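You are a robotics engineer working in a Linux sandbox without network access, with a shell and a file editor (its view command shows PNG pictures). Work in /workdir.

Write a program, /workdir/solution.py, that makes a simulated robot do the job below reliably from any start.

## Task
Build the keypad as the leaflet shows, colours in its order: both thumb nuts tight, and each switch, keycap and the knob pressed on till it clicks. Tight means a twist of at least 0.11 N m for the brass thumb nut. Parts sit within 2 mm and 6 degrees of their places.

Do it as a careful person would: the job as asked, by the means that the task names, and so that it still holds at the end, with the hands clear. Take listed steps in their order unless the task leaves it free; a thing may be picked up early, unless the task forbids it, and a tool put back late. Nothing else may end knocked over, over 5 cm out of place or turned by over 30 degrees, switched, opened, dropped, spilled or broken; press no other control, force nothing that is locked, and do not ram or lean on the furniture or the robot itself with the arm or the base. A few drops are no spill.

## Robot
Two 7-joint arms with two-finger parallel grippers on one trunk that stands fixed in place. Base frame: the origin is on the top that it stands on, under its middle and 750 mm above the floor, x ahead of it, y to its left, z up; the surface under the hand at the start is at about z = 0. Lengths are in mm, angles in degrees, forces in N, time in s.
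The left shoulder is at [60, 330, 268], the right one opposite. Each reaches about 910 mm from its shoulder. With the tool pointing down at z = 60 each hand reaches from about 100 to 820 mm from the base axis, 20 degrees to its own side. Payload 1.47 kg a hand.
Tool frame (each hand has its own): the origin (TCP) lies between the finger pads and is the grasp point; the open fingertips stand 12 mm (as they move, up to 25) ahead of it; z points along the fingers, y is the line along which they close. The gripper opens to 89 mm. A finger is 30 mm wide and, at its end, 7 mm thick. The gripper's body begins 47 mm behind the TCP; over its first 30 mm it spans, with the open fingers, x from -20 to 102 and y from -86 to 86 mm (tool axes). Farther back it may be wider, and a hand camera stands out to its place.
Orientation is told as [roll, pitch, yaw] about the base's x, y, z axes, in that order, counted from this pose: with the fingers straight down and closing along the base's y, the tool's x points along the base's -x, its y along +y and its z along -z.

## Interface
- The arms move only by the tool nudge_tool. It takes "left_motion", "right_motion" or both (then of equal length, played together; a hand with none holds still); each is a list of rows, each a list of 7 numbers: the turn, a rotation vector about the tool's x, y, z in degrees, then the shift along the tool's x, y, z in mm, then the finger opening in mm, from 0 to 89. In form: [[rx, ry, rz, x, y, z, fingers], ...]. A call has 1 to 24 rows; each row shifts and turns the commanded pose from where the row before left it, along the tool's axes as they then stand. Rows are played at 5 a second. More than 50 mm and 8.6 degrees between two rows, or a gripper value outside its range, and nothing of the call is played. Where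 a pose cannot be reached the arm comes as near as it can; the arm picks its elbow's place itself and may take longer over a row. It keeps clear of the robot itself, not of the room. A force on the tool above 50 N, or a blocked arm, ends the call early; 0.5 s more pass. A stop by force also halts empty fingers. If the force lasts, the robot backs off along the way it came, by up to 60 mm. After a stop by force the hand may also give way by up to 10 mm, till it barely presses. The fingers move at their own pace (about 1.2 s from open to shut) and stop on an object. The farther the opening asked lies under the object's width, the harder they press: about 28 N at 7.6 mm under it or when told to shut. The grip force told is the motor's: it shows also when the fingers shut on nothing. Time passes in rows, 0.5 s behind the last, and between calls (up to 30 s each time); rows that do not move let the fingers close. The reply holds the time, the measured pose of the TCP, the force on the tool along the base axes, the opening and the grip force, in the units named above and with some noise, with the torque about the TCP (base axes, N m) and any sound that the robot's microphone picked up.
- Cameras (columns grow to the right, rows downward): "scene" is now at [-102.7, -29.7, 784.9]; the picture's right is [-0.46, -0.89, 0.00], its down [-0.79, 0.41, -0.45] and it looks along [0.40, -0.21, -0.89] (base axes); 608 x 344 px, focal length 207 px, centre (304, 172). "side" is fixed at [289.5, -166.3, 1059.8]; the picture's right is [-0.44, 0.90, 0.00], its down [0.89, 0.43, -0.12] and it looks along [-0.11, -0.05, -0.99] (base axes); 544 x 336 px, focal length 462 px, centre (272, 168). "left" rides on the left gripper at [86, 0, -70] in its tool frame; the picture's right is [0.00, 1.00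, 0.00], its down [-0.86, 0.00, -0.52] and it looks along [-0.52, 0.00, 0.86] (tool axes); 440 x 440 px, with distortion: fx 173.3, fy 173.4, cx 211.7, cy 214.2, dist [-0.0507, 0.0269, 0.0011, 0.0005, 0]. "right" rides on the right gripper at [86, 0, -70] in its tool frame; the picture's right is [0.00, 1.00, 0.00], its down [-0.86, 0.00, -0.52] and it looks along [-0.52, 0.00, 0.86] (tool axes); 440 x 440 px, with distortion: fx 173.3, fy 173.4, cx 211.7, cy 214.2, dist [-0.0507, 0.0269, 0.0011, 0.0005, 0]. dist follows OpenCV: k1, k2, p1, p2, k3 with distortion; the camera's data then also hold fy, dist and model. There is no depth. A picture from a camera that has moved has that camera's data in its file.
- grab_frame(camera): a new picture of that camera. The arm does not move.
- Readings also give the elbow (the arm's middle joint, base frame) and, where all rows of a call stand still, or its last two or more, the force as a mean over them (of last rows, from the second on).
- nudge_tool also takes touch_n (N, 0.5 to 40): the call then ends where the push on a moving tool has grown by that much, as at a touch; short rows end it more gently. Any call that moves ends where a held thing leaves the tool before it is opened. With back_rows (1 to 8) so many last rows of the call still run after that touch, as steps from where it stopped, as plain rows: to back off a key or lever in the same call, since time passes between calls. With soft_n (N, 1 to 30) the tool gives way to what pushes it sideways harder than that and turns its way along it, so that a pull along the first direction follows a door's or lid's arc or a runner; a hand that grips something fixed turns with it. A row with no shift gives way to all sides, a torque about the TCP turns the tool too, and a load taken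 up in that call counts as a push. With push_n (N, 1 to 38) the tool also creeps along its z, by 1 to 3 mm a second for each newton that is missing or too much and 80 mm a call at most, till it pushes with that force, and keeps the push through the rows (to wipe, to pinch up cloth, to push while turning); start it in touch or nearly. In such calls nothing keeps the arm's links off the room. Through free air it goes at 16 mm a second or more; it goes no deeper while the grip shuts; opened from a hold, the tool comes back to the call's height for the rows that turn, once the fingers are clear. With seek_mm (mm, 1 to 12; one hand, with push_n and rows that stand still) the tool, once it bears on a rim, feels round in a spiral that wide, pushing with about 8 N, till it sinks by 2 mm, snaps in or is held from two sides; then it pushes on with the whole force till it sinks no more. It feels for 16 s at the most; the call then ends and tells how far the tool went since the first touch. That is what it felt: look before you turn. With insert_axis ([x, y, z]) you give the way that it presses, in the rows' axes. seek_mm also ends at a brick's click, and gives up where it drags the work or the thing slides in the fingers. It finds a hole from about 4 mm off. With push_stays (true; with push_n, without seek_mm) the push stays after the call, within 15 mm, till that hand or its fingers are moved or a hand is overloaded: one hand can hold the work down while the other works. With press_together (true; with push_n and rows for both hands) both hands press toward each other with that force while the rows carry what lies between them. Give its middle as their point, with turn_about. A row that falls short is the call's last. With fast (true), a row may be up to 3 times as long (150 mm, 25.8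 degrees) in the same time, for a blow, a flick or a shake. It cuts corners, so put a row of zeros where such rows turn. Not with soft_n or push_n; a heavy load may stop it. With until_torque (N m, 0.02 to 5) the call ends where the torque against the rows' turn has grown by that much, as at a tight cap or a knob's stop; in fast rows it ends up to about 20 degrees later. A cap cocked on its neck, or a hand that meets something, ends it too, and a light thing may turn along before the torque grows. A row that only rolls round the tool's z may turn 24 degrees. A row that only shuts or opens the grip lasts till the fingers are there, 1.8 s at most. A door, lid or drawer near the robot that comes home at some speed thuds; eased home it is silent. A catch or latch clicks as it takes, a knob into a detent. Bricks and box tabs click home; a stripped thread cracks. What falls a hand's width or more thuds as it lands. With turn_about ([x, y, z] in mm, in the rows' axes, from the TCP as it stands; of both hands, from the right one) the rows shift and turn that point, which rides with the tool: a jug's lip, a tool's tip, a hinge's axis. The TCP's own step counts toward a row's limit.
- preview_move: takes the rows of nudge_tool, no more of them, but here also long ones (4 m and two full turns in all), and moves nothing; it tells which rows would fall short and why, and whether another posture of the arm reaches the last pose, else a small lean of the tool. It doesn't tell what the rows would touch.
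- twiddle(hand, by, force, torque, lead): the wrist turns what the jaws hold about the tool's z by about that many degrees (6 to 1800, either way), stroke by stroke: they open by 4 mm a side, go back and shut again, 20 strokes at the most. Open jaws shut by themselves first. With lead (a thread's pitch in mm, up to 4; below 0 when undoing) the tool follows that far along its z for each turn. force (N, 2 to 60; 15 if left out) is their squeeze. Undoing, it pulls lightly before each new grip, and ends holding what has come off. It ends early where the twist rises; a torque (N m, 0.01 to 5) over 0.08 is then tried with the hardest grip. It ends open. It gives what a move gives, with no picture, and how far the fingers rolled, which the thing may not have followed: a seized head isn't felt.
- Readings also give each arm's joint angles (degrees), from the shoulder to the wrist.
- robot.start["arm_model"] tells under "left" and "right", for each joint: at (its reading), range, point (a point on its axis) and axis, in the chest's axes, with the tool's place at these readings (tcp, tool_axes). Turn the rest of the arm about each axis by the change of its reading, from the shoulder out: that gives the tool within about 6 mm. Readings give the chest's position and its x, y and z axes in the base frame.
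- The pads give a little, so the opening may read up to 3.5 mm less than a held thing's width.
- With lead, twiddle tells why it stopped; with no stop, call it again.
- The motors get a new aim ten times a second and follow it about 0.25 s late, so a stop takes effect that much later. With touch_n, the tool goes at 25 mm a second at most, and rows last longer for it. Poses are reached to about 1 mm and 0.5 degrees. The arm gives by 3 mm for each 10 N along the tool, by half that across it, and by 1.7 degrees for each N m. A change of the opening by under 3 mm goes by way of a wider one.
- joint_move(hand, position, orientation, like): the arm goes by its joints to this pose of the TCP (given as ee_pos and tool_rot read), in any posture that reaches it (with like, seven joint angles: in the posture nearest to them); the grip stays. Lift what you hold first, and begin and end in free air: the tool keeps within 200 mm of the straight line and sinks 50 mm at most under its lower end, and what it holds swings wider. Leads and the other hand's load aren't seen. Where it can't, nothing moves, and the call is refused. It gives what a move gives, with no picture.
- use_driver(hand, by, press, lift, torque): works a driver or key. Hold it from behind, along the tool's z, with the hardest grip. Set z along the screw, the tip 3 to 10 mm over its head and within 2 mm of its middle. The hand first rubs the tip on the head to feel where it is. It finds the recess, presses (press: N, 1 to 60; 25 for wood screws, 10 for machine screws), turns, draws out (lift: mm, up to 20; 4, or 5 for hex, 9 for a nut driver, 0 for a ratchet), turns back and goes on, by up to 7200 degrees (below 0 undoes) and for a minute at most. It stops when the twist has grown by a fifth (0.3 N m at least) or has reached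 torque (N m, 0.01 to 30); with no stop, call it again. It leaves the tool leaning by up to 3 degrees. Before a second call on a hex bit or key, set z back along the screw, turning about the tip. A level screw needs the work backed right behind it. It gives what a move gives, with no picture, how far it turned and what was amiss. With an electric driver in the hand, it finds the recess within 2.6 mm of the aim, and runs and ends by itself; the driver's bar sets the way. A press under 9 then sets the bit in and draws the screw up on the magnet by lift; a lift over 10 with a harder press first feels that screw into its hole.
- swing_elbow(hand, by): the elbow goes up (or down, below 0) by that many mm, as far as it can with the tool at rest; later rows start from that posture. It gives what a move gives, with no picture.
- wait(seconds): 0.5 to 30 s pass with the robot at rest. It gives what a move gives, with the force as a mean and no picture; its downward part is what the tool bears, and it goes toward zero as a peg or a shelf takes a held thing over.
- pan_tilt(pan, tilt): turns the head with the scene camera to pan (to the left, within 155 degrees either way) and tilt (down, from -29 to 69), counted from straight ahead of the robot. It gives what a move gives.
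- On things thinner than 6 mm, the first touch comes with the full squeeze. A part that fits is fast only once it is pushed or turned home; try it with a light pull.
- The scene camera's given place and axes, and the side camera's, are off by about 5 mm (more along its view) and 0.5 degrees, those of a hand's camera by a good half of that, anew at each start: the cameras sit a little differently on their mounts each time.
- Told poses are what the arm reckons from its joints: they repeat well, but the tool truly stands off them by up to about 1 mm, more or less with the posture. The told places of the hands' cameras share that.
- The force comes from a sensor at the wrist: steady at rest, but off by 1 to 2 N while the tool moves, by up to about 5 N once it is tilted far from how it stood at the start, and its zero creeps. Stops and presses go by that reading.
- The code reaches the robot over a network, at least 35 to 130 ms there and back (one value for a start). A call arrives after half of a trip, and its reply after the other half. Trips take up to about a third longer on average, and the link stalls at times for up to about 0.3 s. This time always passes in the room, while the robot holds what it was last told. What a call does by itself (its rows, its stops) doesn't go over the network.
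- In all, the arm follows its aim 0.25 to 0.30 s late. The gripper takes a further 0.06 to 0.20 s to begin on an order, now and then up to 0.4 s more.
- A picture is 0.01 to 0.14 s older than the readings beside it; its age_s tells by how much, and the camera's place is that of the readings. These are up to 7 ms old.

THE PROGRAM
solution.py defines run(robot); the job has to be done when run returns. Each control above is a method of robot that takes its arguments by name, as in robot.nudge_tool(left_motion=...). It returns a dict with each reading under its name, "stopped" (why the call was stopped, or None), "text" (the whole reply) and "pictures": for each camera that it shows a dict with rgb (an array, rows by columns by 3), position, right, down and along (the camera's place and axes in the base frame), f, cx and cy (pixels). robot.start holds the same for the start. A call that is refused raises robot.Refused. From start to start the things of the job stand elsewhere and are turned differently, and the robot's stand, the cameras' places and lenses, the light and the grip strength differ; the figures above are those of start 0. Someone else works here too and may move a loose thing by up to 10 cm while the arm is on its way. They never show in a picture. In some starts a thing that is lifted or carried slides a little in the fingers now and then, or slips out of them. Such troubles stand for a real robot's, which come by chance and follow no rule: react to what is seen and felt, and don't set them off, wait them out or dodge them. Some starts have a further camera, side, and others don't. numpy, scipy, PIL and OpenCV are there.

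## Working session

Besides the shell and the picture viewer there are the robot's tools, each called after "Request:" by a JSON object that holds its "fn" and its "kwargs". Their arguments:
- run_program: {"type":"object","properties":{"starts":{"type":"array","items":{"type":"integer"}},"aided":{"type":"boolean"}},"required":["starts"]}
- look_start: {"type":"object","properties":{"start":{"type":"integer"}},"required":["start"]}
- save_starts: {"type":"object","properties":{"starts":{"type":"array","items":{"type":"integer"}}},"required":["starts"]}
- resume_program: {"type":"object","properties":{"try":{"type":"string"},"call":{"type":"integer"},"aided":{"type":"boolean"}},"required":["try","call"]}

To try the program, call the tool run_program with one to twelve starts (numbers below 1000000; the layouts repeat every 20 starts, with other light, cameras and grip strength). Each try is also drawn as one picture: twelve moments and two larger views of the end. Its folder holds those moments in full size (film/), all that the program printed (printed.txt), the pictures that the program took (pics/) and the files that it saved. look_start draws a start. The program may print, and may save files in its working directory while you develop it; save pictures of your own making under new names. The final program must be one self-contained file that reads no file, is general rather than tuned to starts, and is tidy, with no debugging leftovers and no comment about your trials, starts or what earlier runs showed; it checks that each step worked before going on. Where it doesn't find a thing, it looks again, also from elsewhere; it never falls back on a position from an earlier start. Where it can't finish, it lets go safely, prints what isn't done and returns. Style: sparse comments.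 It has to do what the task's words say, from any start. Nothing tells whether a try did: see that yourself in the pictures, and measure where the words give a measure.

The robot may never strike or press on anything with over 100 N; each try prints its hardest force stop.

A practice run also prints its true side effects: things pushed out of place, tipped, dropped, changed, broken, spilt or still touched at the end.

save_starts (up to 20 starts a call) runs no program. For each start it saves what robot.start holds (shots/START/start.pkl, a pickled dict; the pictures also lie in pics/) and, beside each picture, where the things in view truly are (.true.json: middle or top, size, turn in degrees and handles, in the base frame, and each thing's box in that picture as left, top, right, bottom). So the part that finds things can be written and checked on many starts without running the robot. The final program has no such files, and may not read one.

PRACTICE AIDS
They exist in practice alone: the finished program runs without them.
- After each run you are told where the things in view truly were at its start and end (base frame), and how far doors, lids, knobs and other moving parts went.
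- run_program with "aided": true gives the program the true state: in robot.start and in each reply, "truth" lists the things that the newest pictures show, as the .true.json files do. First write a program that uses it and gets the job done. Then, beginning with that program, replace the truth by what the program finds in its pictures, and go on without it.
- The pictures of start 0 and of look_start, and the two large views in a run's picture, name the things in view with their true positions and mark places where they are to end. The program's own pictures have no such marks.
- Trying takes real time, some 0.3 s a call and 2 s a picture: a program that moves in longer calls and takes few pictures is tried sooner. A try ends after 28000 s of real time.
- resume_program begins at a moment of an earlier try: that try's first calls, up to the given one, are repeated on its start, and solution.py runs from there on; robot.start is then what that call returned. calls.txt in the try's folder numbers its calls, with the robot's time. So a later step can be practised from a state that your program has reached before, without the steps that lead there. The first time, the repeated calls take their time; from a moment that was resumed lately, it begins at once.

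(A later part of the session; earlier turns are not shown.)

```bash
cd /workdir && cat src/d_bench.py src/f_run.py; cat exp/r6.py exp/dbg.py
```

```text
# ---------------------------------------------------------------- the work place

class Bench:
    """What is known of the work place, and the ways to look at it."""

    def __init__(self, robot, hand):
        self.robot, self.hand = robot, hand
        self.correction = np.zeros(6)
        self.ground = table(11, 1.)
        self.clutter = np.zeros(self.ground.shape[:2], np.float32)
        self.parts, self.high_views, self.handled, self.loose = [], [], set(), [*SHAPES, 'brass nut']
        self.mat = self.case = self.keypad = self.white = self.portrait = None
        self.tops = {-STUD: 42, STUD: 42}

    def snap(self):
        hand = self.hand
        picture = self.robot.grab_frame(camera=hand.side)['pictures'][hand.side]
        return View(picture, hand.pos, hand.rot, hand.width, self.correction)

    def look(self, point, z=TRAVEL_Z, back=View.MOUNT[0], yaw=None):
        """Picture of a point with the TCP about that far past it; by default from straight above."""
        hand, options = self.hand, []
        for angle, past in product(range(0, 360, 30), (0, 25, 55, 86, 110, 125)):
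            rot = upright(angle)
            pos = at_height(point, z) - past * rot[:, 0]
            if z < TRAVEL_Z:
                known = past < 30 or floor_at(self.mat, pos, -10)
                pos[2] = max(z, self.height_at(np.vstack([ring(pos, 12), ring(pos, 30), ring(pos, 50)])).max() + 34, 0 if known else 80)
            poses = [(at_height(pos, max(pos[2], TRAVEL_Z)), rot), (pos, rot)]
            cost = .5 * abs(past - back) + pos[2] - z + (0 if yaw is None else abs(wrap(angle - yaw)))
            options.append((cost, poses[:1 + (z < TRAVEL_Z)], None, poses))
        for _ in range(3):
            (above, (pos, rot)), flipped = hand.choose(options)
            with suppress(Trouble):
                hand.travel(*above, flipped)
                if pos[2] < TRAVEL_Z:
                    hand.line(pos, step=12)
                view = self.snap()
                hand.rise()
                return view
        raise Trouble('the camera cannot get there')

    def survey(self, points, z):
        """Pictures that show all the points well, as far as the arm can get to them."""
        views = []
        for point in points:
            if not any(view.sharpness(point) > .65 * view.sharpness(at_height(view.eye, point[2]))
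                       and view.sees(view.project(ring(point, 20))).all() for view in views):
                with suppress(Trouble):
                    views.append(self.look(point, z))
        return views

    def overview(self, x=230.):
        self.high_views = self.survey([np.array([x, y, 0]) for y in range(-620, 141, 40)], 260)

    def explore(self):
        """Find the case and the mat, and calibrate the camera's mount on the case."""
        for x in (230., 300., 170.):
            self.overview(x)
            self.case, case_score = find_case(self.high_views)
            self.mat, mat_score = find_mat(self.high_views, self.case)
            if case_score > .08 and mat_score > .1:
                break
        else:
            raise Trouble('the case is not to be seen')
        fit_edges([self.case, self.mat], self.high_views, (4, 2))
        self.hand.wall = page_points(self.mat, -130, 0)
        views = self.high_views + [self.look(self.case.pos, 105, 0, self.case.yaw + angle) for angle in (180, 270, 0, 60)]
        fit_edges([self.case], views, (8, 5, 3, 2, 1.5), LEVEL, FREE)
        fit_edges([self.mat], views, (3, 2))
        greys = mosaic(views, grid(self.mat.at(-320, -80, 0), *self.mat.rot.T[:2], (640, 160), 4))
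        self.white = np.median(greys, (0, 1)) / np.median(greys, (0, 1)).mean()

    def read_leaflet(self):
        """The colours of the keys, from the leaflet's view of the keypad from above."""
        slope, along = self.mat.rot @ [0, .5, .866], self.mat.rot[:, 0]
        page = grid(page_points(self.mat, -120, 0), slope, along, (110, 460), 1.)
        frame = [(0, y, 98, 3, weight) for offset, weight in ((7.5, -1), (12.5, 2), (17, -1)) for y in (-offset, offset)]
        frame += [(x, 0, 3, 24, weight) for offset, weight in ((49.5, 1), (54, -1)) for x in (-offset, offset)]
        for x, z in ((200, 100), (170, 130), (60, 100), (-80, 100)):
            view = self.look(self.mat.at(x, 68, 0), z, 0, self.mat.yaw + 180)
            score, centre, _ = locate(-blueness(mosaic([view], page) / self.white), page, frame, (90,))
            keys = [mosaic([view], grid(centre + .46 * x * along - 3 * (slope + along), slope, along, (6.5, 6.5), .5)) for x in HOLES]
            paper = np.median(mosaic([view], grid(centre - 25 * along + 17 * slope, slope, along, (6, 50))), (0, 1)) + 1
            tints = [chroma(key.mean((0, 1)) / paper) for key in keys]
            fits = [{'white': -norm(tint), **{name: tint @ spin(hue)[:2, 0] for name, hue in HUES.items()}} for tint in tints]
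            order = max(permutations(COLOURS), key=lambda order: sum(fit[name] for fit, name in zip(fits, order)))
            if score > .4 and all(fit[name] > (-.15 if name == 'white' else .8 * norm(tint)) for fit, name, tint in zip(fits, order, tints)):
                return order
        raise Trouble('the leaflet could not be read')

    def measure(self, guesses):
        """Look closely at a long part; gives the guess that fits it best, and the pictures."""
        first = guesses[0]
        views = [self.look(first.pos)]
        for side in (-1, 1):
            with suppress(Trouble):
                views.append(self.look(first.at(80 * side, 40 * side, 0)))
        for body in guesses:
            if self.case.covers(body.pos, 60, 30):
                body.plain_reach = 0  # on the case only its colour tells the board's rim from the case's
            fit_edges([body], views, (12, 8, 5, 3, 2, 1.5), FREE)
        return max(guesses, key=lambda body: body.match), views

    def locate_long(self, finder):
        """Find the board or the plate from above and measure it from close by."""
        for attempt in range(4):
            if attempt or not self.high_views:
                self.overview((230., 290., 160., 250.)[attempt])
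            guesses = finder(self.high_views, self.hand.wall[0])
            for body in guesses:
                fit_edges([body], self.high_views, (6, 4, 2), FREE * .3)
            body, views = self.measure(guesses)
            if body.match > .45 and body.pos[0] < self.hand.wall[0]:
                return body, views
        raise Trouble('it is not to be seen')

    def refit(self, body, views, view):
        """Add a new picture to a long part's fit; tells whether it still lay where it was."""
        probe = Body(body.pos, body.rot, body.edges, body.tint)
        fit_edges([probe], [view], (5, 3, 2))
        if probe.match < .4 or max(norm(probe.at(x, 0, 0) - body.at(x, 0, 0)) for x in (-STUD, STUD)) > 2.5:
            self.high_views = []
            return False
        fit_edges([body], views + [view], (2, 1.5), FREE)
        return True

    def sight(self, body, pos, rot, flipped):
        """Measure a level body in the posture of the coming step, since the arm's errors differ with the posture."""
        views = []
        for shift in (-70, 0, -140):
            with suppress(Trouble):
                self.hand.travel(pos + shift * rot[:, 0], rot, flipped)
                views.append(self.snap())
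        if views:
            body.rot = spin(body.yaw)
            fit_edges([body], views, (6, 4, 2, 1.5), UPRIGHT)

    def on_case(self, body):
        return self.case.covers(body.pos + body.edges[:, :3] @ body.rot.T, LENGTH + 4, WIDTH + 4).any()

    def track_keypad(self, views, first_free):
        """Measure the keypad by the plate's rim and the holes that are still free."""
        keypad = self.keypad
        rim = (abs(PLATE_EDGES[:, 1]) > 10) | (abs(PLATE_EDGES[:, 0]) > 90)
        keypad.edges = PLATE_EDGES[rim | (PLATE_EDGES[:, 0] > (np.inf if first_free is None else first_free - 9))]
        fit_edges([keypad], views, (4, 2, 1.5), LEVEL * .04)
        self.case.pos, self.case.rot = at_height(keypad.pos, SLAB_Z), keypad.rot

    def portray_keypad(self):
        self.portrait = self.look(self.keypad.pos, 130, 70, self.keypad.yaw + 90)

    def stray(self):
        """Where something has come to lie on the keypad or near it since its portrait; None if nothing has."""
        hand, pose = self.hand, (self.portrait.pos, self.portrait.rot)
        hand.travel(*pose, hand.choose([(0, [pose], None, None)])[1])
        points = grid(self.keypad.at(-130, -46, 0), *self.keypad.rot.T[:2], (260, 104))
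        old, new = (mosaic([view], points) for view in (self.portrait, self.snap()))
        change = np.maximum(new - cv2.dilate(old, kernel(3)), 0) + np.minimum(new - cv2.erode(old, kernel(3)), 0)
        change = norm(change - .5 * change.mean(-1, keepdims=True)) / ((old + new).mean(-1) / 2 + 30)
        known = cv2.erode(np.uint8((old.sum(-1) > 0) & (new.sum(-1) > 0)), kernel(5))
        energy = cv2.GaussianBlur(np.minimum(change, .3) * known, (0, 0), 5)
        peak = np.unravel_index(energy.argmax(), energy.shape)
        ray = points[peak] + np.linspace(.2, -.2, 80)[:, None] * (self.portrait.eye - points[peak])
        place = ray[np.argmax(ray[:, 2] < self.height_at(ray) + 7)]
        return at_height(place, max(place[2], 12)) if energy[peak] > .1 else None

    def height_at(self, points):
        case = self.case
        layers = [floor_at(self.mat, points, 2), 13 * case.covers(points, 226, 66), (31 if self.keypad else 26) * case.covers(points, 217, 48)]
        return np.max(layers + [top * case.covers(points - x * case.rot[:, 0], 19, 19) for x, top in self.tops.items()], 0)

    def clutter_at(self, points, image=None):
        cells = np.clip(np.int32(points - self.ground[0, 0] + .5)[..., :2], 0, np.array(self.clutter.shape) - 1)
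        return (self.clutter if image is None else image)[cells[..., 0], cells[..., 1]]

    def window(self, centre, reach):
        row, column = np.int32(centre - self.ground[0, 0])[:2]
        return np.s_[max(0, row - reach):max(1, row + reach), max(0, column - reach):max(1, column + reach)]

    def scan(self, views, centre, reach, ignored=None):
        """Renew the map of obstacles around a point."""
        window = self.window(centre, reach + 40)
        points = self.ground[window]
        image = mosaic(views, points)
        known = cv2.erode(np.uint8(image.sum(-1) > 0), np.ones((5, 5))) > 0
        known &= ~self.case.covers(points, 226, 66) & (points[..., 0] < self.hand.wall[0] + 2)
        known &= (norm(points[..., :2] - self.hand.chain.shoulder[:2]) > 70) & (norm(points[..., :2]) > 54)
        if ignored:
            known &= ~ignored.covers(points, LENGTH + 12, WIDTH + 12)
        bulk = bulk_map(image, known, floor_at(self.mat, points) > 0, abs(points[:, 0, 0] - self.hand.wall[0] + 7) < 11)
        fresh = known & (norm((points - centre)[..., :2]) < reach)
        self.clutter[window][fresh] = bulk[fresh]

    def spots(self, centre, reach, least):
        """Places in the map, apart from the listed parts, that may be small parts; and how much each stands out."""
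        window, bulk = self.window(centre, reach + 20), self.clutter.copy()
        for part in self.parts:
            if part.credit > least and part.shape is not BLOCK:
                self.paint(part.pos, 12, 0, bulk)
        points, energy = self.ground[window], cv2.GaussianBlur(bulk[window], (0, 0), 5.5)
        peaks = (norm((points - centre)[..., :2]) < reach) & (energy == cv2.dilate(energy, np.ones((19, 19)))) & (energy > .08)
        return [(spot, peak - np.percentile(self.clutter_at(ring(spot, 17), bulk), 75)) for spot, peak in zip(points[peaks], energy[peaks])]

    def search(self, centre, reach, margin, z=120):
        """List the small parts around a point, up to a margin beside the mat."""
        def wanted(points):
            return (norm((points - centre)[..., :2]) < reach) & self.mat.covers(points, *np.add(MAT_SIZE, 2 * margin))

        points = self.ground[60:280:40, ::40].copy()
        points[1::2] = points[1::2, ::-1]
        views = self.survey([point for row in points[[4, 1, 2, 3, 0, 5]] for point in row[wanted(row)]], z)
        self.parts = [part for part in self.parts if not wanted(part.pos)]
        self.scan(views, centre, reach)
        seen = []
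        for _ in range(2):  # a part that touches another only stands out once that one is listed
            for spot, contrast in self.spots(centre, reach, -1):
                if wanted(spot) and all(norm(spot - other) > 6 for other in seen):
                    seen.append(spot)
                    part = recognise(views, spot, self.mat, self.white, False, self.loose)
                    if part and all(norm(other.pos - part.pos) > 8 or other.credit < part.credit for other in self.parts):
                        part.contrast, part.pos = contrast, part.pos if part.credit > .35 else spot
                        self.parts = [other for other in self.parts if norm(other.pos - part.pos) > 8] + [part]

    def inspect(self, guess, least):
        """Look closely at a listed place and correct the list; gives the part there and its pictures."""
        self.parts.remove(guess)
        views = [self.look(guess.pos)]
        self.scan(views, guess.pos, 50)
        spots = [spot for spot, contrast in self.spots(guess.pos, 16, .2) if contrast > .03]
        spot = min(spots, key=lambda spot: norm(spot - guess.pos), default=guess.pos)
        part = recognise(views, spot, self.mat, self.white, False, self.loose)
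        if part and spots and (may_lean(part, self.mat) or part.shape.kind == 'nut' and part.shape in self.handled):
            yaw = heading(views[0].rot[:, 1]) - 90
            self.hand.grip(42)
            views = [self.look(spot, 56, back, None if turned is None else yaw + turned) for back, turned in ((86, None), (25, 90), (10, 200))]
            part = recognise(views, spot, self.mat, self.white, True, self.loose)
        if not part or part.credit < least:
            return None, views
        part.visits = guess.visits + 1
        self.parts = [other for other in self.parts if norm(other.pos - part.pos) > 10] + [part]
        return part, views

    def confirm(self, part, views, view):
        """Add a new picture to a small part's fit; tells whether it still lay where it was."""
        before, patch = part.pos, Patch(view, part.pos, self.mat)
        patches = patches_at(views, part.pos, self.mat, 2) + [patch]
        part.fit(patches, FREE if part.tilt > 1 else UPRIGHT)
        floor = min((0, MAT_Z), key=lambda z: abs(part.pos[2] - part.shape.height / 2 - z))
        if part.tilt < 1 and abs(part.pos[2] - part.shape.height / 2 - floor) < 2.5:
            part.pos = at_height(part.pos, floor + part.shape.height / 2)
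            part.fit(patches, LEVEL)
        alone = Part(part.shape, part.pos, part.rot).fit([patch], LEVEL)
        return alone.match > .12 and norm(alone.pos - part.pos) < 1.5 and norm((part.pos - before)[:2]) < 3

    def paint(self, point, radius, value, image=None):
        row, column = np.int32(point - self.ground[0, 0])[:2].tolist()
        cv2.circle(self.clutter if image is None else image, (column, row), radius, value, -1)

    def forget(self, body):
        """Strike what has been lifted from the list and the map."""
        if isinstance(body, Part):
            self.parts = [part for part in self.parts if part is not body]
            self.paint(body.pos, 15, 0)

    def expect(self, shape, pos):
        part = Part(shape, at_height(pos, 11), np.eye(3))
        part.match = part.edge = 1
        self.parts = [other for other in self.parts if other.shape is not shape or other.match < 1] + [part]
        self.handled.add(shape)
        self.paint(pos, 10, .3)

    def find(self, name):
        """Inspect the likeliest places for a part, and search anew, ever wider, while it is at none of them."""
        shape, lost = SHAPES[name], []

        def promise(part):
            if part.shape is shape and part.credit > least:
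                return 1 + part.credit - .1 * part.visits
            if part.visits or part.shape is BLOCK:
                return 0
            alike = {part.shape.colour, shape.colour}
            if part.credit > SURE:
                return .06 * (len(alike) == 1)
            if len(alike) == 1 and shape.colour in HUES:
                return .1 + max(part.contrast, 0)
            return max(part.contrast, part.credit / 3) * (len(alike) == 1 or alike in ({'white', 'black'}, {'yellow', 'brass'}) or least < .25)

        if not self.parts:
            self.search(self.mat.pos, 600, 40)
        for least, z in ((.35, 120), (.3, 90), (.2, 140), (.2, None)):
            while max(map(promise, self.parts), default=0) > .05:
                guess = max(self.parts, key=promise)
                vivid = shape.colour in HUES and (shape in self.handled or least < .35) and floor_at(self.mat, guess.pos, 15)
                part, views = self.inspect(guess, .08 if vivid else least)
                if part and part.shape is shape:
                    return part, views
                if guess.shape is shape and guess.credit > .45 and not lost:
                    lost.append(guess)
                    self.search(guess.pos, 130, 130)
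            if z:
                self.search(self.mat.pos, 600, 130, z)
        raise Stuck(f'the {name} is not to be seen')

    def free_places(self, near):
        """Clear places on the mat, the nearest first."""
        crowd = cv2.dilate(self.clutter, kernel(57))
        points = self.ground[::20, ::20].reshape(-1, 3)
        points = points[(floor_at(self.mat, points, -22) > 0) & ~self.case.covers(points, 290, 130)]
        costs = 400 * np.maximum(.07, self.clutter_at(points, crowd)) + .05 * norm(points - near)
        return [(costs[i], at_height(points[i], MAT_Z)) for i in np.argsort(costs)[:24]]


def run(robot):
    job = Job(robot)
    undone = job.build()
    job.withdraw()
    print('Not done: ' + ', '.join(undone) if undone else 'The keypad is built.')

def run(robot):
    R, job = spy_on(robot); h = job.hand; b = job.bench; R.cap = 900
    rng = np.random.RandomState(int(robot.start['pictures']['right']['rgb'].sum()) % 100000)
    travel, state = h.travel, dict(armed=False, busy=False)
    def dropping(pos, rot, flipped=None):
        if state['armed'] and h.least_width and job.held and not state['busy'] and b.case.covers(np.array(pos), 330, 70):
            state.update(armed=False, busy=True)
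            f = rng.choice([.35, .6, .8, .9, 1.]); start = h.aim.copy(); way = (pos - start) * [1, 1, 0]; way /= norm(way) + 1e-9
            try:
                end = start + f * (pos - start); end[2] = max(end[2], pos[2])
                travel(end - 30 * way * (f < 1), rot)
                R.say('TEST DROP', f, job.in_hand().pos)
                h.opening = h.width + 14
                if f < 1: h.line(end + 10 * way, step=rng.choice([12, 25, 42]))
                else: h.line(end + np.r_[rng.uniform(-8, 8, 2), 0], step=5)
                h.stay(2); h.grip(0)
            finally: state['busy'] = False
        return travel(pos, rot, flipped)
    h.travel = dropping
    def nut():
        job.bring('brass nut', STUD); job.recover()
    def go():
        Hand(R, 'left').park(); job.attempt('case', b.explore)
        c = list(rng.permutation(COLOURS)); x = rng.choice(HOLES[1:5])
        steps = [('board', job.mount_board), ('plate', job.mount_plate), (c[0] + ' switch', job.snap_on, c[0] + ' switch', x), (c[1] + ' keycap', job.snap_on, c[1] + ' keycap', x),
                 ('nut', nut), ('knob', job.snap_on, 'black knob', ENCODER), (c[2] + ' switch', job.snap_on, c[2] + ' switch', x + 19.02), (c[3] + ' keycap', job.snap_on, c[3] + ' keycap', x + 19.02)]
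        for i, step in enumerate(steps):
            state['armed'] = True
            try: job.attempt(*step)
            except Stuck as e:
                R.say('STUCK', step[0], e); say_print('STUCK', step[0], e)
                if i < 2: break
        job.withdraw()
    guarded(R, go)


import pickle, time
say_print = print
class Spy:
    """Practice wrapper: keeps truth, clock and pictures for offline checks."""
    def __init__(s, robot):
        s.r = robot; s.start = robot.start; s.Refused = robot.Refused; s.T = []; s.clock = robot.start['clock']; s.log = []; s.ev = []; s.out = open('log.txt', 'w'); s.force = s.tq = np.zeros(3); s.n = 0; s.cap = 1750
    def __getattr__(s, k):
        def call(**kw):
            try: r = getattr(s.r, k)(**kw)
            except s.Refused as e:
                s.say('REFUSED', k, np.round(kw.get('position', 0)), str(e)[:20]); raise
            s.force = np.array(r.get('right_wrist_force', s.force)); s.tq = r.get('right_torque', s.tq)
            s.n += 1; s.clock = r.get('clock', s.clock)
            if s.clock > s.cap: raise SystemError('clock cap')
            if k == 'grab_frame': s.T = r.get('truth', []); s.pic = r['pictures']['right']
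            h = [l for l in r['text'].split('\n') if l.startswith(('heard', 'stopped', 'seek', 'fingers rolled'))]
            if h: s.say('  *', k, {a: b for a, b in kw.items() if not isinstance(b, list) and a != 'hand'}, r.get('right_ee_pos'), r.get('right_wrist_force'), ' | '.join(x.replace('(right hand)', '').replace('the force on the tool changed by as much as was asked', 'touch').split('; the commanded')[0][:150] for x in h))
            return r
        return call
    def say(s, *a):
        print('%4.0f #%d' % (s.clock, s.n), *[np.round(x, 2) if isinstance(x, (np.ndarray, float, np.floating)) else x for x in a], file=s.out, flush=True)
    def true(s, name, near=None):
        c = [t for t in s.T if t['name'].replace('key switch', 'switch').replace('thumb ', '').replace('volume', 'black') == name]
        return min(c, key=lambda t: 0 if near is None else norm(np.array(t['centre']) - near), default=None)

def spy_on(robot):
    np.set_printoptions(suppress=True, linewidth=200)
    R = Spy(robot); job = Job(R); b = job.bench; h = job.hand; tag = ['']
    def hook(obj, name, after=None, before=None):
        f = getattr(obj, name)
        def g(*a, **k):
            t = time.process_time(); tag.append(name)
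            if before: before(*a)
            try: r = f(*a, **k)
            finally: tag.pop()
            if after: after(r, time.process_time() - t, *a)
            return r
        setattr(obj, name, g)
    def snapped(v, t):
        R.log.append(dict(tag='/'.join(tag), pos=h.pos, rot=h.rot, q=h.joints, w=h.width, cam={k: v for k, v in R.pic.items() if k != 'rgb'}, truth=R.T, corr=b.correction.copy(), clock=R.clock,
                          held=job.held and (job.held.pos.copy(), job.held.rot, getattr(job.source, 'shape', None) and job.source.shape.name)))
    hook(b, 'snap', snapped)
    def vs(p):
        t = R.true(p.shape.name, p.pos)
        return (p.shape.name, p.pos, 'tilt', round(p.tilt), 'm', p.match, 'e', p.edge) + (('err', p.pos - t['centre'], 0 if p.shape.round else round(wrap(p.yaw - t['yaw'], 90), 1), t['tilt']) if t else ())
    def tl(n):
        t = R.true(n); return (t['centre'], t['yaw'], t['tilt']) if t else None
    hook(b, 'explore', lambda r, t: R.say('explore', t, b.case.pos, b.case.yaw, b.case.match, b.mat.pos, b.correction, len(R.log)))
    hook(b, 'read_leaflet', lambda r, t: R.say('leaflet', t, r))
    hook(b, 'measure', lambda r, t, G: R.say('measure', t, r[0].pos, r[0].yaw, r[0].tilt, np.array([g.match for g in G]), tl('circuit board' if G[0].tint else 'switch plate')))
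    hook(b, 'refit', lambda r, t, body, *a: R.say('refit', r, body.pos, body.yaw, body.tilt, body.match, tl('circuit board' if body.tint else 'switch plate')))
    hook(b, 'search', lambda r, t, *a: R.say('search', t, *a, len(R.log), ', '.join('%s %.2f %d %d' % (p.shape.name, p.credit, *p.pos[:2]) for p in b.parts)))
    hook(b, 'inspect', lambda r, t, g, *a: R.say('inspect', t, g.shape.name, len(r[1]), *(vs(r[0]) if r[0] else (None, g.pos))))
    hook(b, 'confirm', lambda r, t, p, *a: R.say('confirm', r, *vs(p)))
    hook(b, 'track_keypad', lambda r, t, *a: R.say('keypad', b.keypad.pos, b.keypad.yaw, b.keypad.match, h.flipped))
    hook(job, 'plan', lambda r, t, *a: R.say('plan', t, r[0][1].pos, 'open', r[0][0].opening, 'direct', r[0][0].direct, 'flip', r[1], 'yaw', heading(r[0][0].rot[:, 1]) - 90))
    hook(job, 'take', lambda r, t, *a: R.say('took', h.width))
    hook(b, 'sight', lambda r, t, body, *a: R.say('sight', body.pos, body.yaw, body.match, a[2]))
    hook(h, 'glide', lambda r, t, *a: R.say('glide', r, a[0], h.pos))
    hook(h, 'fold', lambda r, t, *a: R.say('fold', *a))
    hook(h, 'push', lambda r, t, *a: R.say('  push', *a, h.pos, R.force, job.held and job.foot_height()))
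    hook(job, 'release', before=lambda *a: R.say('release', h.pos, R.force, job.held and job.in_hand().pos, job.held and job.in_hand().tilt))
    def hold(r, t, *a):
        l = R.log[-1]; at = l['pos'] + l['rot'] @ job.held.pos; t = R.true(job.source.shape.name, at)
        if t: R.say('hold err', (t['centre'] - at) @ h.rot, t['tilt'])
    hook(job, 'bring', hold)
    hook(job, 'tighten', lambda r, t: R.say('tighten', r, h.pos))
    hook(h, 'roll_to', lambda r, t, *a: 'tighten' in tag and R.say('  roll', r, h.joints[6], round(h.twist, 3), h.width, R.force))
    hook(job, 'slide_in', lambda r, t, *a: R.say('slide', r, t))
    hook(b, 'stray', lambda r, t: R.say('stray', r, (R.true(job.source.shape.name) or {}).get('centre')))
    hook(job, 'recover', before=lambda: job.held and R.say('recover', h.width, h.pos))
    hook(job, 'set_down', before=lambda: R.say('set down'))
    hook(job, 'attempt', before=lambda *a: R.say('==', a[0]))
    globals()['print'] = lambda m, *a, **k: say_print(m, *a, **k) if k else R.say('TROUBLE', str(m)[:130])
    fe = globals()['fit_edges']
    def fit_spy(bodies, views, reaches, *a):
        p = bodies[0].pos, bodies[0].rot; fe(bodies, views, reaches, *a)
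        if len(tag) <= 2 and job.held and len(views) == 1 and not isinstance(job.source, Part): R.say('in hand', (bodies[0].pos - p[0]) @ p[1], turn_of(p[1].T @ bodies[0].rot), bodies[0].match, bodies[0].pos, tl('circuit board' if bodies[0].tint else 'switch plate'))
    globals()['fit_edges'] = fit_spy
    return R, job

def guarded(R, f):
    import traceback
    try: f()
    except Exception: say_print('cap' if R.clock > R.cap else traceback.format_exc()[-700:])
    finally: pickle.dump(R.log, open('log.pkl', 'wb')); R.say('end'); say_print('clock', R.clock)
```

```bash
cd /workdir; cat tr.sh lg.sh lg1.sh mk.sh build.sh
```

```text
#!/bin/bash
# tr.sh RUN : compact story of steps, test drops and troubles
for d in $(ls -d runs/$(printf %03d $1)_* | sort -V); do echo -n "${d##*start}: "; grep -E "^ *[0-9]+ #[0-9]+ (==|TEST|TROUBLE|STUCK)" $d/log.txt | sed -E 's/^ *([0-9]+) #[0-9]+ /\1 /; s/TROUBLE [^:]*: //; s/TEST DROP ([0-9.]+).*/T\1/; s/it slipped in the fingers/slip/; s/it has slid in the fingers/slid/; s/it lay badly.*/shelf/; s/the fingers //; s/== (the )?/=/; s/it would not/wn/' | awk '{t=$1; $1=""; if($0==p){n++}else{if(n>1)printf "x%d",n; printf ";%s%s", (NR>1?" ":"") t, $0; n=1; p=$0}} END{if(n>1)printf "x%d",n; print ""}' | cut -c1-${2:-700}; done
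#!/bin/bash
# lg.sh RUN PATTERN [WIDTH]
for d in $(ls -d runs/$(printf %03d $1)_* | sort -V); do echo "--- $d"; grep -E "$2" $d/log.txt | sed 's/  */ /g;s/\[ /[/g;s/ \]/]/g' | cut -c1-${3:-170}; done
#!/bin/bash
# lg1.sh RUN START FROM TO [EXCLUDE] [WIDTH]
awk -v a=$3 -v b=$4 '$1>=a && $1<=b' runs/$(printf %03d $1)_start$2/log.txt | grep -vE "${5:-^$}" | sed 's/  */ /g;s/\[ /[/g;s/ \]/]/g;s/^ //' | cut -c1-${6:-170}
#!/bin/bash
./build.sh src/a_arm.py src/b_view.py src/c_parts.py src/d_bench.py src/e_job.py exp/dbg.py "$@"
#!/bin/bash
cat "$@" > solution.py; python3 -m py_compile solution.py
```

```bash
cd /workdir && ./tr.sh 27 420; ./lg1.sh 27 40 30 330 'inspect|search|measure|refit' 150 | head -70
```

```text
40: ;8 =case; 28 =board; 67 T0.9; 71 slip; 100 shelf; 185 no free way for the armx2; 321 shelfx2; 393 slip; 429 shelfx5; 584 STUCK board it went wrong too often
41: ;8 =case; 28 =board; 67 T0.8; 71 slip; 100 shelf; 189 =plate; 222 T1.0; 226 slip; 252 =purple switch; 312 T0.8; 316 slip; 476 no free way for the armx7
42: ;7 =case; 31 =board; 55 T0.35; 58 slip; 107 =plate; 146 T1.0; 150 slip; 175 =white switch; 420 did not get it; 473 T0.6; 476 slip; 600 it did not clickx3
44: ;8 =case; 27 =board; 62 T0.35; 66 slip; 112 did not get it; 152 =plate; 185 T1.0; 189 slip; 216 =white switch; 284 T0.6; 288 slip; 300 did not get down to it; 311 did not get it; 320 did not get down to it; 333 did not get itx5; 496 slip; 701 it did not clickx2; 846 STUCK white switch it went wrong too often; 846 =purple keycap; 884 T1.0; 887 slip
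45: ;9 =case; 30 =board; 61 T0.6; 64 slip; 108 did not get it; 160 =plate; 192 T0.35; 196 slip; 254 =white switch; 322 T0.8; 325 slip; 331 the arm cannot get there; 600 =purple keycap; 619 T0.8; 623 slip; 757 it did not click
46: ;8 =case; 28 =board; 112 T0.35; 115 slip; 140 it has moved; 237 =plate; 268 T0.8; 272 slip; 312 did not get it; 364 shelf; 426 =yellow switch; 492 T1.0; 496 slip; 693 it did not clickx2
47: ;7 =case; 26 =board; 62 T0.35; 66 slip; 119 =plate; 152 T0.8; 157 slip; 196 shelf; 259 =purple switch; 319 T1.0; 322 slip; 401 it has movedx2; 507 slip; 717 it did not click; 752 slip; 882 it did not click
48: ;8 =case; 28 =board; 70 T0.9; 74 slip; 103 shelf; 159 =plate; 188 T0.35; 192 slip; 250 =green switch; 315 T0.9; 320 slip; 562 it did not click; 656 slip; 812 it did not click
50: ;7 =case; 26 =board; 57 T0.35; 60 slip; 111 did not get it; 159 =plate; 190 T0.35; 194 slip; 232 did not get it; 278 did not get down to it; 321 =green switch; 382 T1.0; 386 slipx2; 664 it did not clickx2
51: ;8 =case; 28 =board; 64 did not get it; 99 T0.8; 103 slip; 134 did not get down to itx10; 334 STUCK board it went wrong too often
53: ;7 =case; 30 =board; 54 T0.35; 57 slip; 125 =plate; 158 T1.0; 162 slip; 196 shelf; 254 =white switch; 332 T0.6; 336 slip; 567 it did not clickx3
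55: ;7 =case; 35 =board; 65 slip; 139 =plate; 184 T0.35; 187 slip; 243 =blue switch; 305 T0.8; 309 slipx2; 617 it did not click; 754 slipx2
34 #26 plan 0.1 [58.9 0.04 26.22] open 26 direct True flip True yaw -89.93
45 #28 fold True
53 #34 sight [292.55 -284.58 22.85] -89.9 0.95 True
60 #36 glide True [198.17 -218.62 89.62] [198.9 -219. 89.4]
66 #41 took 11.6
67 #42 TEST DROP 0.9 [265.03 -248.44 65.24]
71 #45 TROUBLE board: it slipped in the fingers
71 #45 recover 0.0 [288.7 -339.3 91.2]
90 #60 plan 0.26 [-3.14 58.9 33.39] open 22 direct False flip True yaw 15.06
100 #67 took 6.0
100 #67 TROUBLE board: it lay badly and is first put in front of the case
100 #67 recover 6.0 [308.4 -323.2 109.1]
101 #68 set down
106 #70 * nudge_tool {'touch_n': 7} [211.1, -343.1, 55.6] [-0.2, 0.0, 0.7] stopped in row 9 : touch
107 #71 * nudge_tool {'touch_n': 3} [211.2, -343.1, 55.5] [-0.2, -0.3, 0.8] stopped in row 2 : touch
107 #71 release [211.2 -343.1 55.5] [-0.2 -0.3 0.8] [202.52 -284.13 23.47] 0.21
126 #87 plan 0.07 [0.01 -58.9 26.22] open 26 direct True flip True yaw -179.75
135 #92 glide False [152.84 -343.72 87.21] [223.2 -343.6 86.6]
136 #93 glide True [188.02 -343.66 96.9] [188.7 -343.3 97.5]
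138 #94 glide False [152.84 -343.72 87.21] [176.4 -343.4 94.1]
140 #95 glide True [164.62 -343.56 100.65] [164.9 -344.6 99.6]
140 #95 REFUSED joint_move [153. -344. 87.] it found no way ther
140 #96 glide False [152.84 -343.72 87.21] [163.8 -344.2 98.9]
140 #96 REFUSED joint_move [158. -344. 103.] it found no way ther
142 #97 glide False [158.32 -343.96 103.05] [163.9 -344. 98.9]
142 #98 * nudge_tool {} [163.7, -343.8, 109.2] [0.2, 0.2, 0.2] stopped in row 2 : the arm was blocked (arm near the robot's body)
145 #100 glide False [152.84 -343.72 87.21] [163.6 -344. 177.3]
148 #101 REFUSED joint_move [153. -344. 87.] it found no way ther
148 #101 glide False [152.84 -343.72 87.21] [183.2 -343.8 142.4]
150 #102 REFUSED joint_move [153. -344. 87.] it found no way ther
150 #102 glide False [152.84 -343.72 87.21] [167.8 -343.7 124.7]
152 #103 REFUSED joint_move [153. -344. 87.] it found no way ther
154 #104 glide False [152.84 -343.72 87.21] [168.9 -344.4 100.9]
157 #107 REFUSED joint_move [153. -344. 87.] it found no way ther
158 #108 glide False [152.84 -343.72 87.21] [169.1 -344.4 101.2]
160 #109 REFUSED joint_move [153. -344. 87.] it found no way ther
161 #110 glide False [152.84 -343.72 87.21] [179.5 -344.3 100.7]
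162 #111 REFUSED joint_move [153. -344. 87.] it found no way ther
163 #112 glide False [152.84 -343.72 87.21] [182.4 -344.4 99.7]
164 #113 REFUSED joint_move [153. -344. 87.] it found no way ther
164 #114 glide False [152.84 -343.72 87.21] [182.7 -344.8 99.2]
164 #114 sight [292.11 -284.81 22.81] -89.92 0.7 True
172 #121 took 11.6
172 #121 glide False [292.16 -343.71 91.02] [202.3 -342.4 101.3]
175 #122 glide False [292.16 -343.71 91.02] [247.6 -343.6 106.2]
176 #123 glide False [292.16 -343.71 91.02] [269.6 -344.2 108.7]
176 #123 REFUSED joint_move [281. -344. 110.] it found no way ther
176 #123 glide False [280.88 -343.96 109.86] [269.6 -344.2 108.7]
178 #124 glide False [292.16 -343.71 91.02] [269.2 -344. 188.9]
179 #125 glide False [292.16 -343.71 91.02] [280.6 -344.3 150.1]
179 #125 REFUSED joint_move [286. -344. 131.] it found no way ther
179 #125 glide False [286.38 -344.01 130.56] [280.6 -344.3 150.1]
180 #126 REFUSED joint_move [286. -344. 131.] it found no way ther
180 #126 glide False [286.38 -344.01 130.56] [283. -343.8 150.2]
182 #127 REFUSED joint_move [292. -344. 91.] it found no way ther
182 #127 glide False [292.16 -343.71 91.02] [283.2 -344.1 270.]
183 #128 glide False [292.16 -343.71 91.02] [287. -344.4 189.8]
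183 #128 REFUSED joint_move [290. -344. 150.] it found no way ther
183 #128 glide False [289.58 -344.06 150.41] [287. -344.4 189.8]
185 #129 REFUSED joint_move [290. -344. 150.] it found no way ther
185 #129 glide False [289.58 -344.06 150.41] [287.9 -344.3 179.9]
185 #129 TROUBLE board: no free way for the arm
185 #129 recover 11.6 [287.9 -344.3 179.9]
186 #130 set down
192 #133 release [203.1 -342. 50.9] [0.1 0.1 0.7] [203.47 -284.39 22.14] 3.0
214 #149 plan 0.08 [0.01 -58.9 26.22] open 26 direct True flip True yaw -179.94
224 #154 glide False [152.4 -343.91 87.35] [221.9 -344. 86.5]
225 #155 glide True [187.15 -343.95 96.93] [187.2 -344.1 97.6]
226 #156 glide False [152.4 -343.91 87.35] [176. -344.4 94.]
227 #157 glide False [164.2 -344.15 100.68] [165.7 -343.4 99.8]
```

```bash
cd /workdir && ./lg1.sh 27 41 310 500 'search|glide' 170 | head -40; echo; ./lg1.sh 27 44 280 520 'glide|keypad' 190 | head -75
```

```text
312 #214 TEST DROP 0.8 [250.93 -326.63 69.77]
316 #217 TROUBLE purple switch: it slipped in the fingers
316 #217 recover 0.0 [290.8 -335.7 95.]
319 #220 stray None [143.0, -333.0, 7.0]
322 #224 inspect 0.36 purple switch 1 white keycap [293. -328.26 12.] tilt 0 m 0.71 e 0.06 err [-16. 211.74 0.] 5.7 0
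333 #232 inspect 0.26 purple keycap 1 purple keycap [304.1 -67.18 12.] tilt 0 m 0.85 e 0.19 err [0.1 -0.18 0.] -0.8 0
364 #259 REFUSED joint_move [250. -320. 120.] it found no way ther
364 #259 REFUSED joint_move [248. -252. 130.] it found no way ther
366 #260 REFUSED joint_move [250. -320. 120.] it found no way ther
367 #261 REFUSED joint_move [249. -287. 135.] it found no way ther
368 #262 REFUSED joint_move [248. -270. 142.] it found no way ther
371 #266 REFUSED joint_move [250. -320. 120.] it found no way ther
372 #267 REFUSED joint_move [249. -286. 135.] it found no way ther
373 #268 REFUSED joint_move [248. -270. 142.] it found no way ther
374 #269 REFUSED joint_move [248. -261. 146.] it found no way ther
377 #273 REFUSED joint_move [250. -320. 120.] it found no way ther
378 #274 REFUSED joint_move [249. -286. 135.] it found no way ther
379 #275 REFUSED joint_move [248. -270. 142.] it found no way ther
380 #276 REFUSED joint_move [248. -261. 146.] it found no way ther
382 #279 REFUSED joint_move [250. -360. 120.] it found no way ther
393 #289 REFUSED joint_move [208. -423. 120.] it found no way ther
431 #306 inspect 17.22 purple switch 3 purple switch [141.46 -336.12 -0.53] tilt 81 m 0.74 e 0.19 err [-1.54 -3.12 -7.53] -30.9 105
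431 #306 plan 0.41 [15. -0. 26.04] open 35.0 direct False flip True yaw -180.0
456 #310 REFUSED joint_move [154. -336. 71.] it found no way ther
462 #317 REFUSED joint_move [166. -335. 102.] it found no way ther
465 #319 REFUSED joint_move [166. -335. 102.] it found no way ther
466 #320 REFUSED joint_move [162. -335. 92.] it found no way ther
468 #322 REFUSED joint_move [162. -335. 92.] it found no way ther
472 #326 REFUSED joint_move [154. -336. 71.] it found no way ther
473 #327 REFUSED joint_move [158. -336. 107.] it found no way ther
474 #328 REFUSED joint_move [160. -335. 125.] it found no way ther
474 #329 REFUSED joint_move [158. -336. 107.] it found no way ther
476 #330 REFUSED joint_move [159. -336. 118.] it found no way ther
476 #331 TROUBLE purple switch: no free way for the arm
500 #350 inspect 15.61 purple switch 3 purple switch [141.56 -336.34 -0.71] tilt 79 m 0.74 e 0.16 err [-1.44 -3.34 -7.71] -22.9 105
500 #350 plan 0.55 [15. -0. 26.24] open 35.0 direct False flip True yaw -180.0

284 #192 TEST DROP 0.6 [238.45 -328.21 69.3]
288 #195 TROUBLE white switch: it slipped in the fingers
288 #195 recover 0.0 [279.6 -333.6 94.3]
292 #198 stray [253.85 -324.07 12.82] [247.0, -328.0, 14.0]
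292 #198 plan 0.42 [-8. 0. 22.37] open 35.0 direct False flip True yaw 0.0
299 #203 * nudge_tool {'touch_n': 4} [246.3, -323.8, 39.4] [-0.2, 0.1, 1.5] stopped in row 5 : touch
300 #204 TROUBLE white switch: the fingers did not get down to it
303 #207 stray [252.75 -325.18 12.82] [247.0, -328.0, 14.0]
303 #207 plan 0.39 [0. 0. 26.37] open 35.0 direct False flip True yaw 0.0
311 #213 TROUBLE white switch: the fingers did not get it
314 #216 stray [252.74 -321.86 12.82] [246.0, -325.0, 14.0]
314 #216 plan 0.36 [-15. 0. 21.99] open 35.0 direct False flip True yaw 0.0
314 #216 REFUSED joint_move [238. -322. 80.] it found no way ther
320 #221 TROUBLE white switch: the fingers did not get down to it
322 #223 stray [252.74 -322.97 12.82] [246.0, -325.0, 14.0]
322 #223 plan 0.51 [-15. 0. 26.07] open 28.0 direct False flip True yaw -30.0
329 #228 * nudge_tool {'touch_n': 4} [243.6, -316.5, 41.9] [0.0, 0.4, 0.9] stopped in row 5 : touch
333 #230 TROUBLE white switch: the fingers did not get it
336 #233 stray [253.82 -314.09 12.82] [248.0, -319.0, 14.0]
338 #237 inspect 0.45 white switch 1 white switch [248. -319.12 13.6] tilt 0 m 0.86 e 0.48 err [-0. -0.12 -0.4] 0.8 0
338 #237 plan 0.07 [-9. 0. 25.65] open 31.49 direct False flip True yaw 28.78
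341 #240 confirm True white switch [247.96 -319.19 13.6] tilt 0 m 0.81 e 0.48 err [-0.04 -0.19 -0.4] 0.8 0
345 #242 * nudge_tool {'touch_n': 4} [240.4, -323.8, 39.6] [-0.3, -0.1, 0.8] stopped in row 5 : touch
348 #244 TROUBLE white switch: the fingers did not get it
373 #262 inspect 1.69 white switch 3 white switch [247.6 -319.64 12.86] tilt 0 m 0.8 e 0.25 err [-0.4 -0.64 -1.14] -0.0 0
373 #262 plan 0.19 [-6. 0. 26.4] open 26.0 direct True flip True yaw -32.01
377 #265 confirm True white switch [247.6 -319.59 13.6] tilt 0 m 0.82 e 0.25 err [-0.4 -0.59 -0.4] -0.1 0
380 #267 * nudge_tool {'touch_n': 4} [242.8, -315.7, 39.9] [0.3, -0.6, 0.5] stopped in row 5 : touch
383 #269 TROUBLE white switch: the fingers did not get it
408 #287 inspect 1.64 white switch 3 white switch [248.01 -319.04 13.21] tilt 0 m 0.82 e 0.31 err [0.01 -0.04 -0.79] -0.2 0
408 #287 plan 0.12 [-9. 0. 26.04] open 31.49 direct False flip True yaw 27.76
413 #290 confirm True white switch [247.99 -319. 13.6] tilt 0 m 0.83 e 0.31 err [-0.01 0. -0.4] -0.1 0
420 #294 TROUBLE white switch: the fingers did not get it
441 #312 inspect 1.71 white switch 3 white switch [248. -319.26 12.97] tilt 0 m 0.74 e 0.31 err [-0. -0.26 -1.03] 0.5 0
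441 #312 plan 0.08 [9. -0. 24.95] open 31.49 direct False flip True yaw -182.48
452 #316 confirm True white switch [247.75 -319.49 13.6] tilt 0 m 0.77 e 0.31 err [-0.25 -0.49 -0.4] 0.5 0
458 #320 TROUBLE white switch: the fingers did not get it
465 #325 inspect 0.41 white switch 1 None [247.75 -319.49 13.6]
472 #333 REFUSED joint_move [250. -320. 120.] it found no way ther
475 #335 search 3.4 [247.75 -319.49 13.6] 130 130 106 brass nut 0.86 157 -1, brass nut 0.88 200 -565, wooden block 0.24 203 -117, wooden block 0.71 197 -451, black knob 0.01 217 -642, purple
479 #337 inspect 0.33 white switch 1 white switch [190.82 -266.03 13.6] tilt 0 m 0.85 e 0.57 err [-0.18 -0.03 -0.4] -0.9 0
479 #337 plan 0.28 [-9. 0. 24.95] open 26.0 direct True flip True yaw -213.94
490 #343 confirm True white switch [190.75 -266.13 13.6] tilt 0 m 0.79 e 0.57 err [-0.25 -0.13 -0.4] -0.6 0
496 #347 * nudge_tool {} [198.4, -271.3, 76.0] [0.3, 0.1, -0.1] stopped in row 3 : the held thing left the tool
496 #347 TROUBLE white switch: it slipped in the fingers
496 #347 recover 0.0 [198.4 -271.3 76.]
501 #351 stray [241.19 -229.78 12.57] [231.0, -227.0, 14.0]
519 #368 inspect 19.86 white switch 3 white switch [231.26 -227.96 13.3] tilt 73 m 0.67 e 0.14 err [0.26 -0.96 -0.7] 5.2 76
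519 #368 plan 0.07 [6. -0. 22.08] open 22.0 direct False flip True yaw 9.58
```

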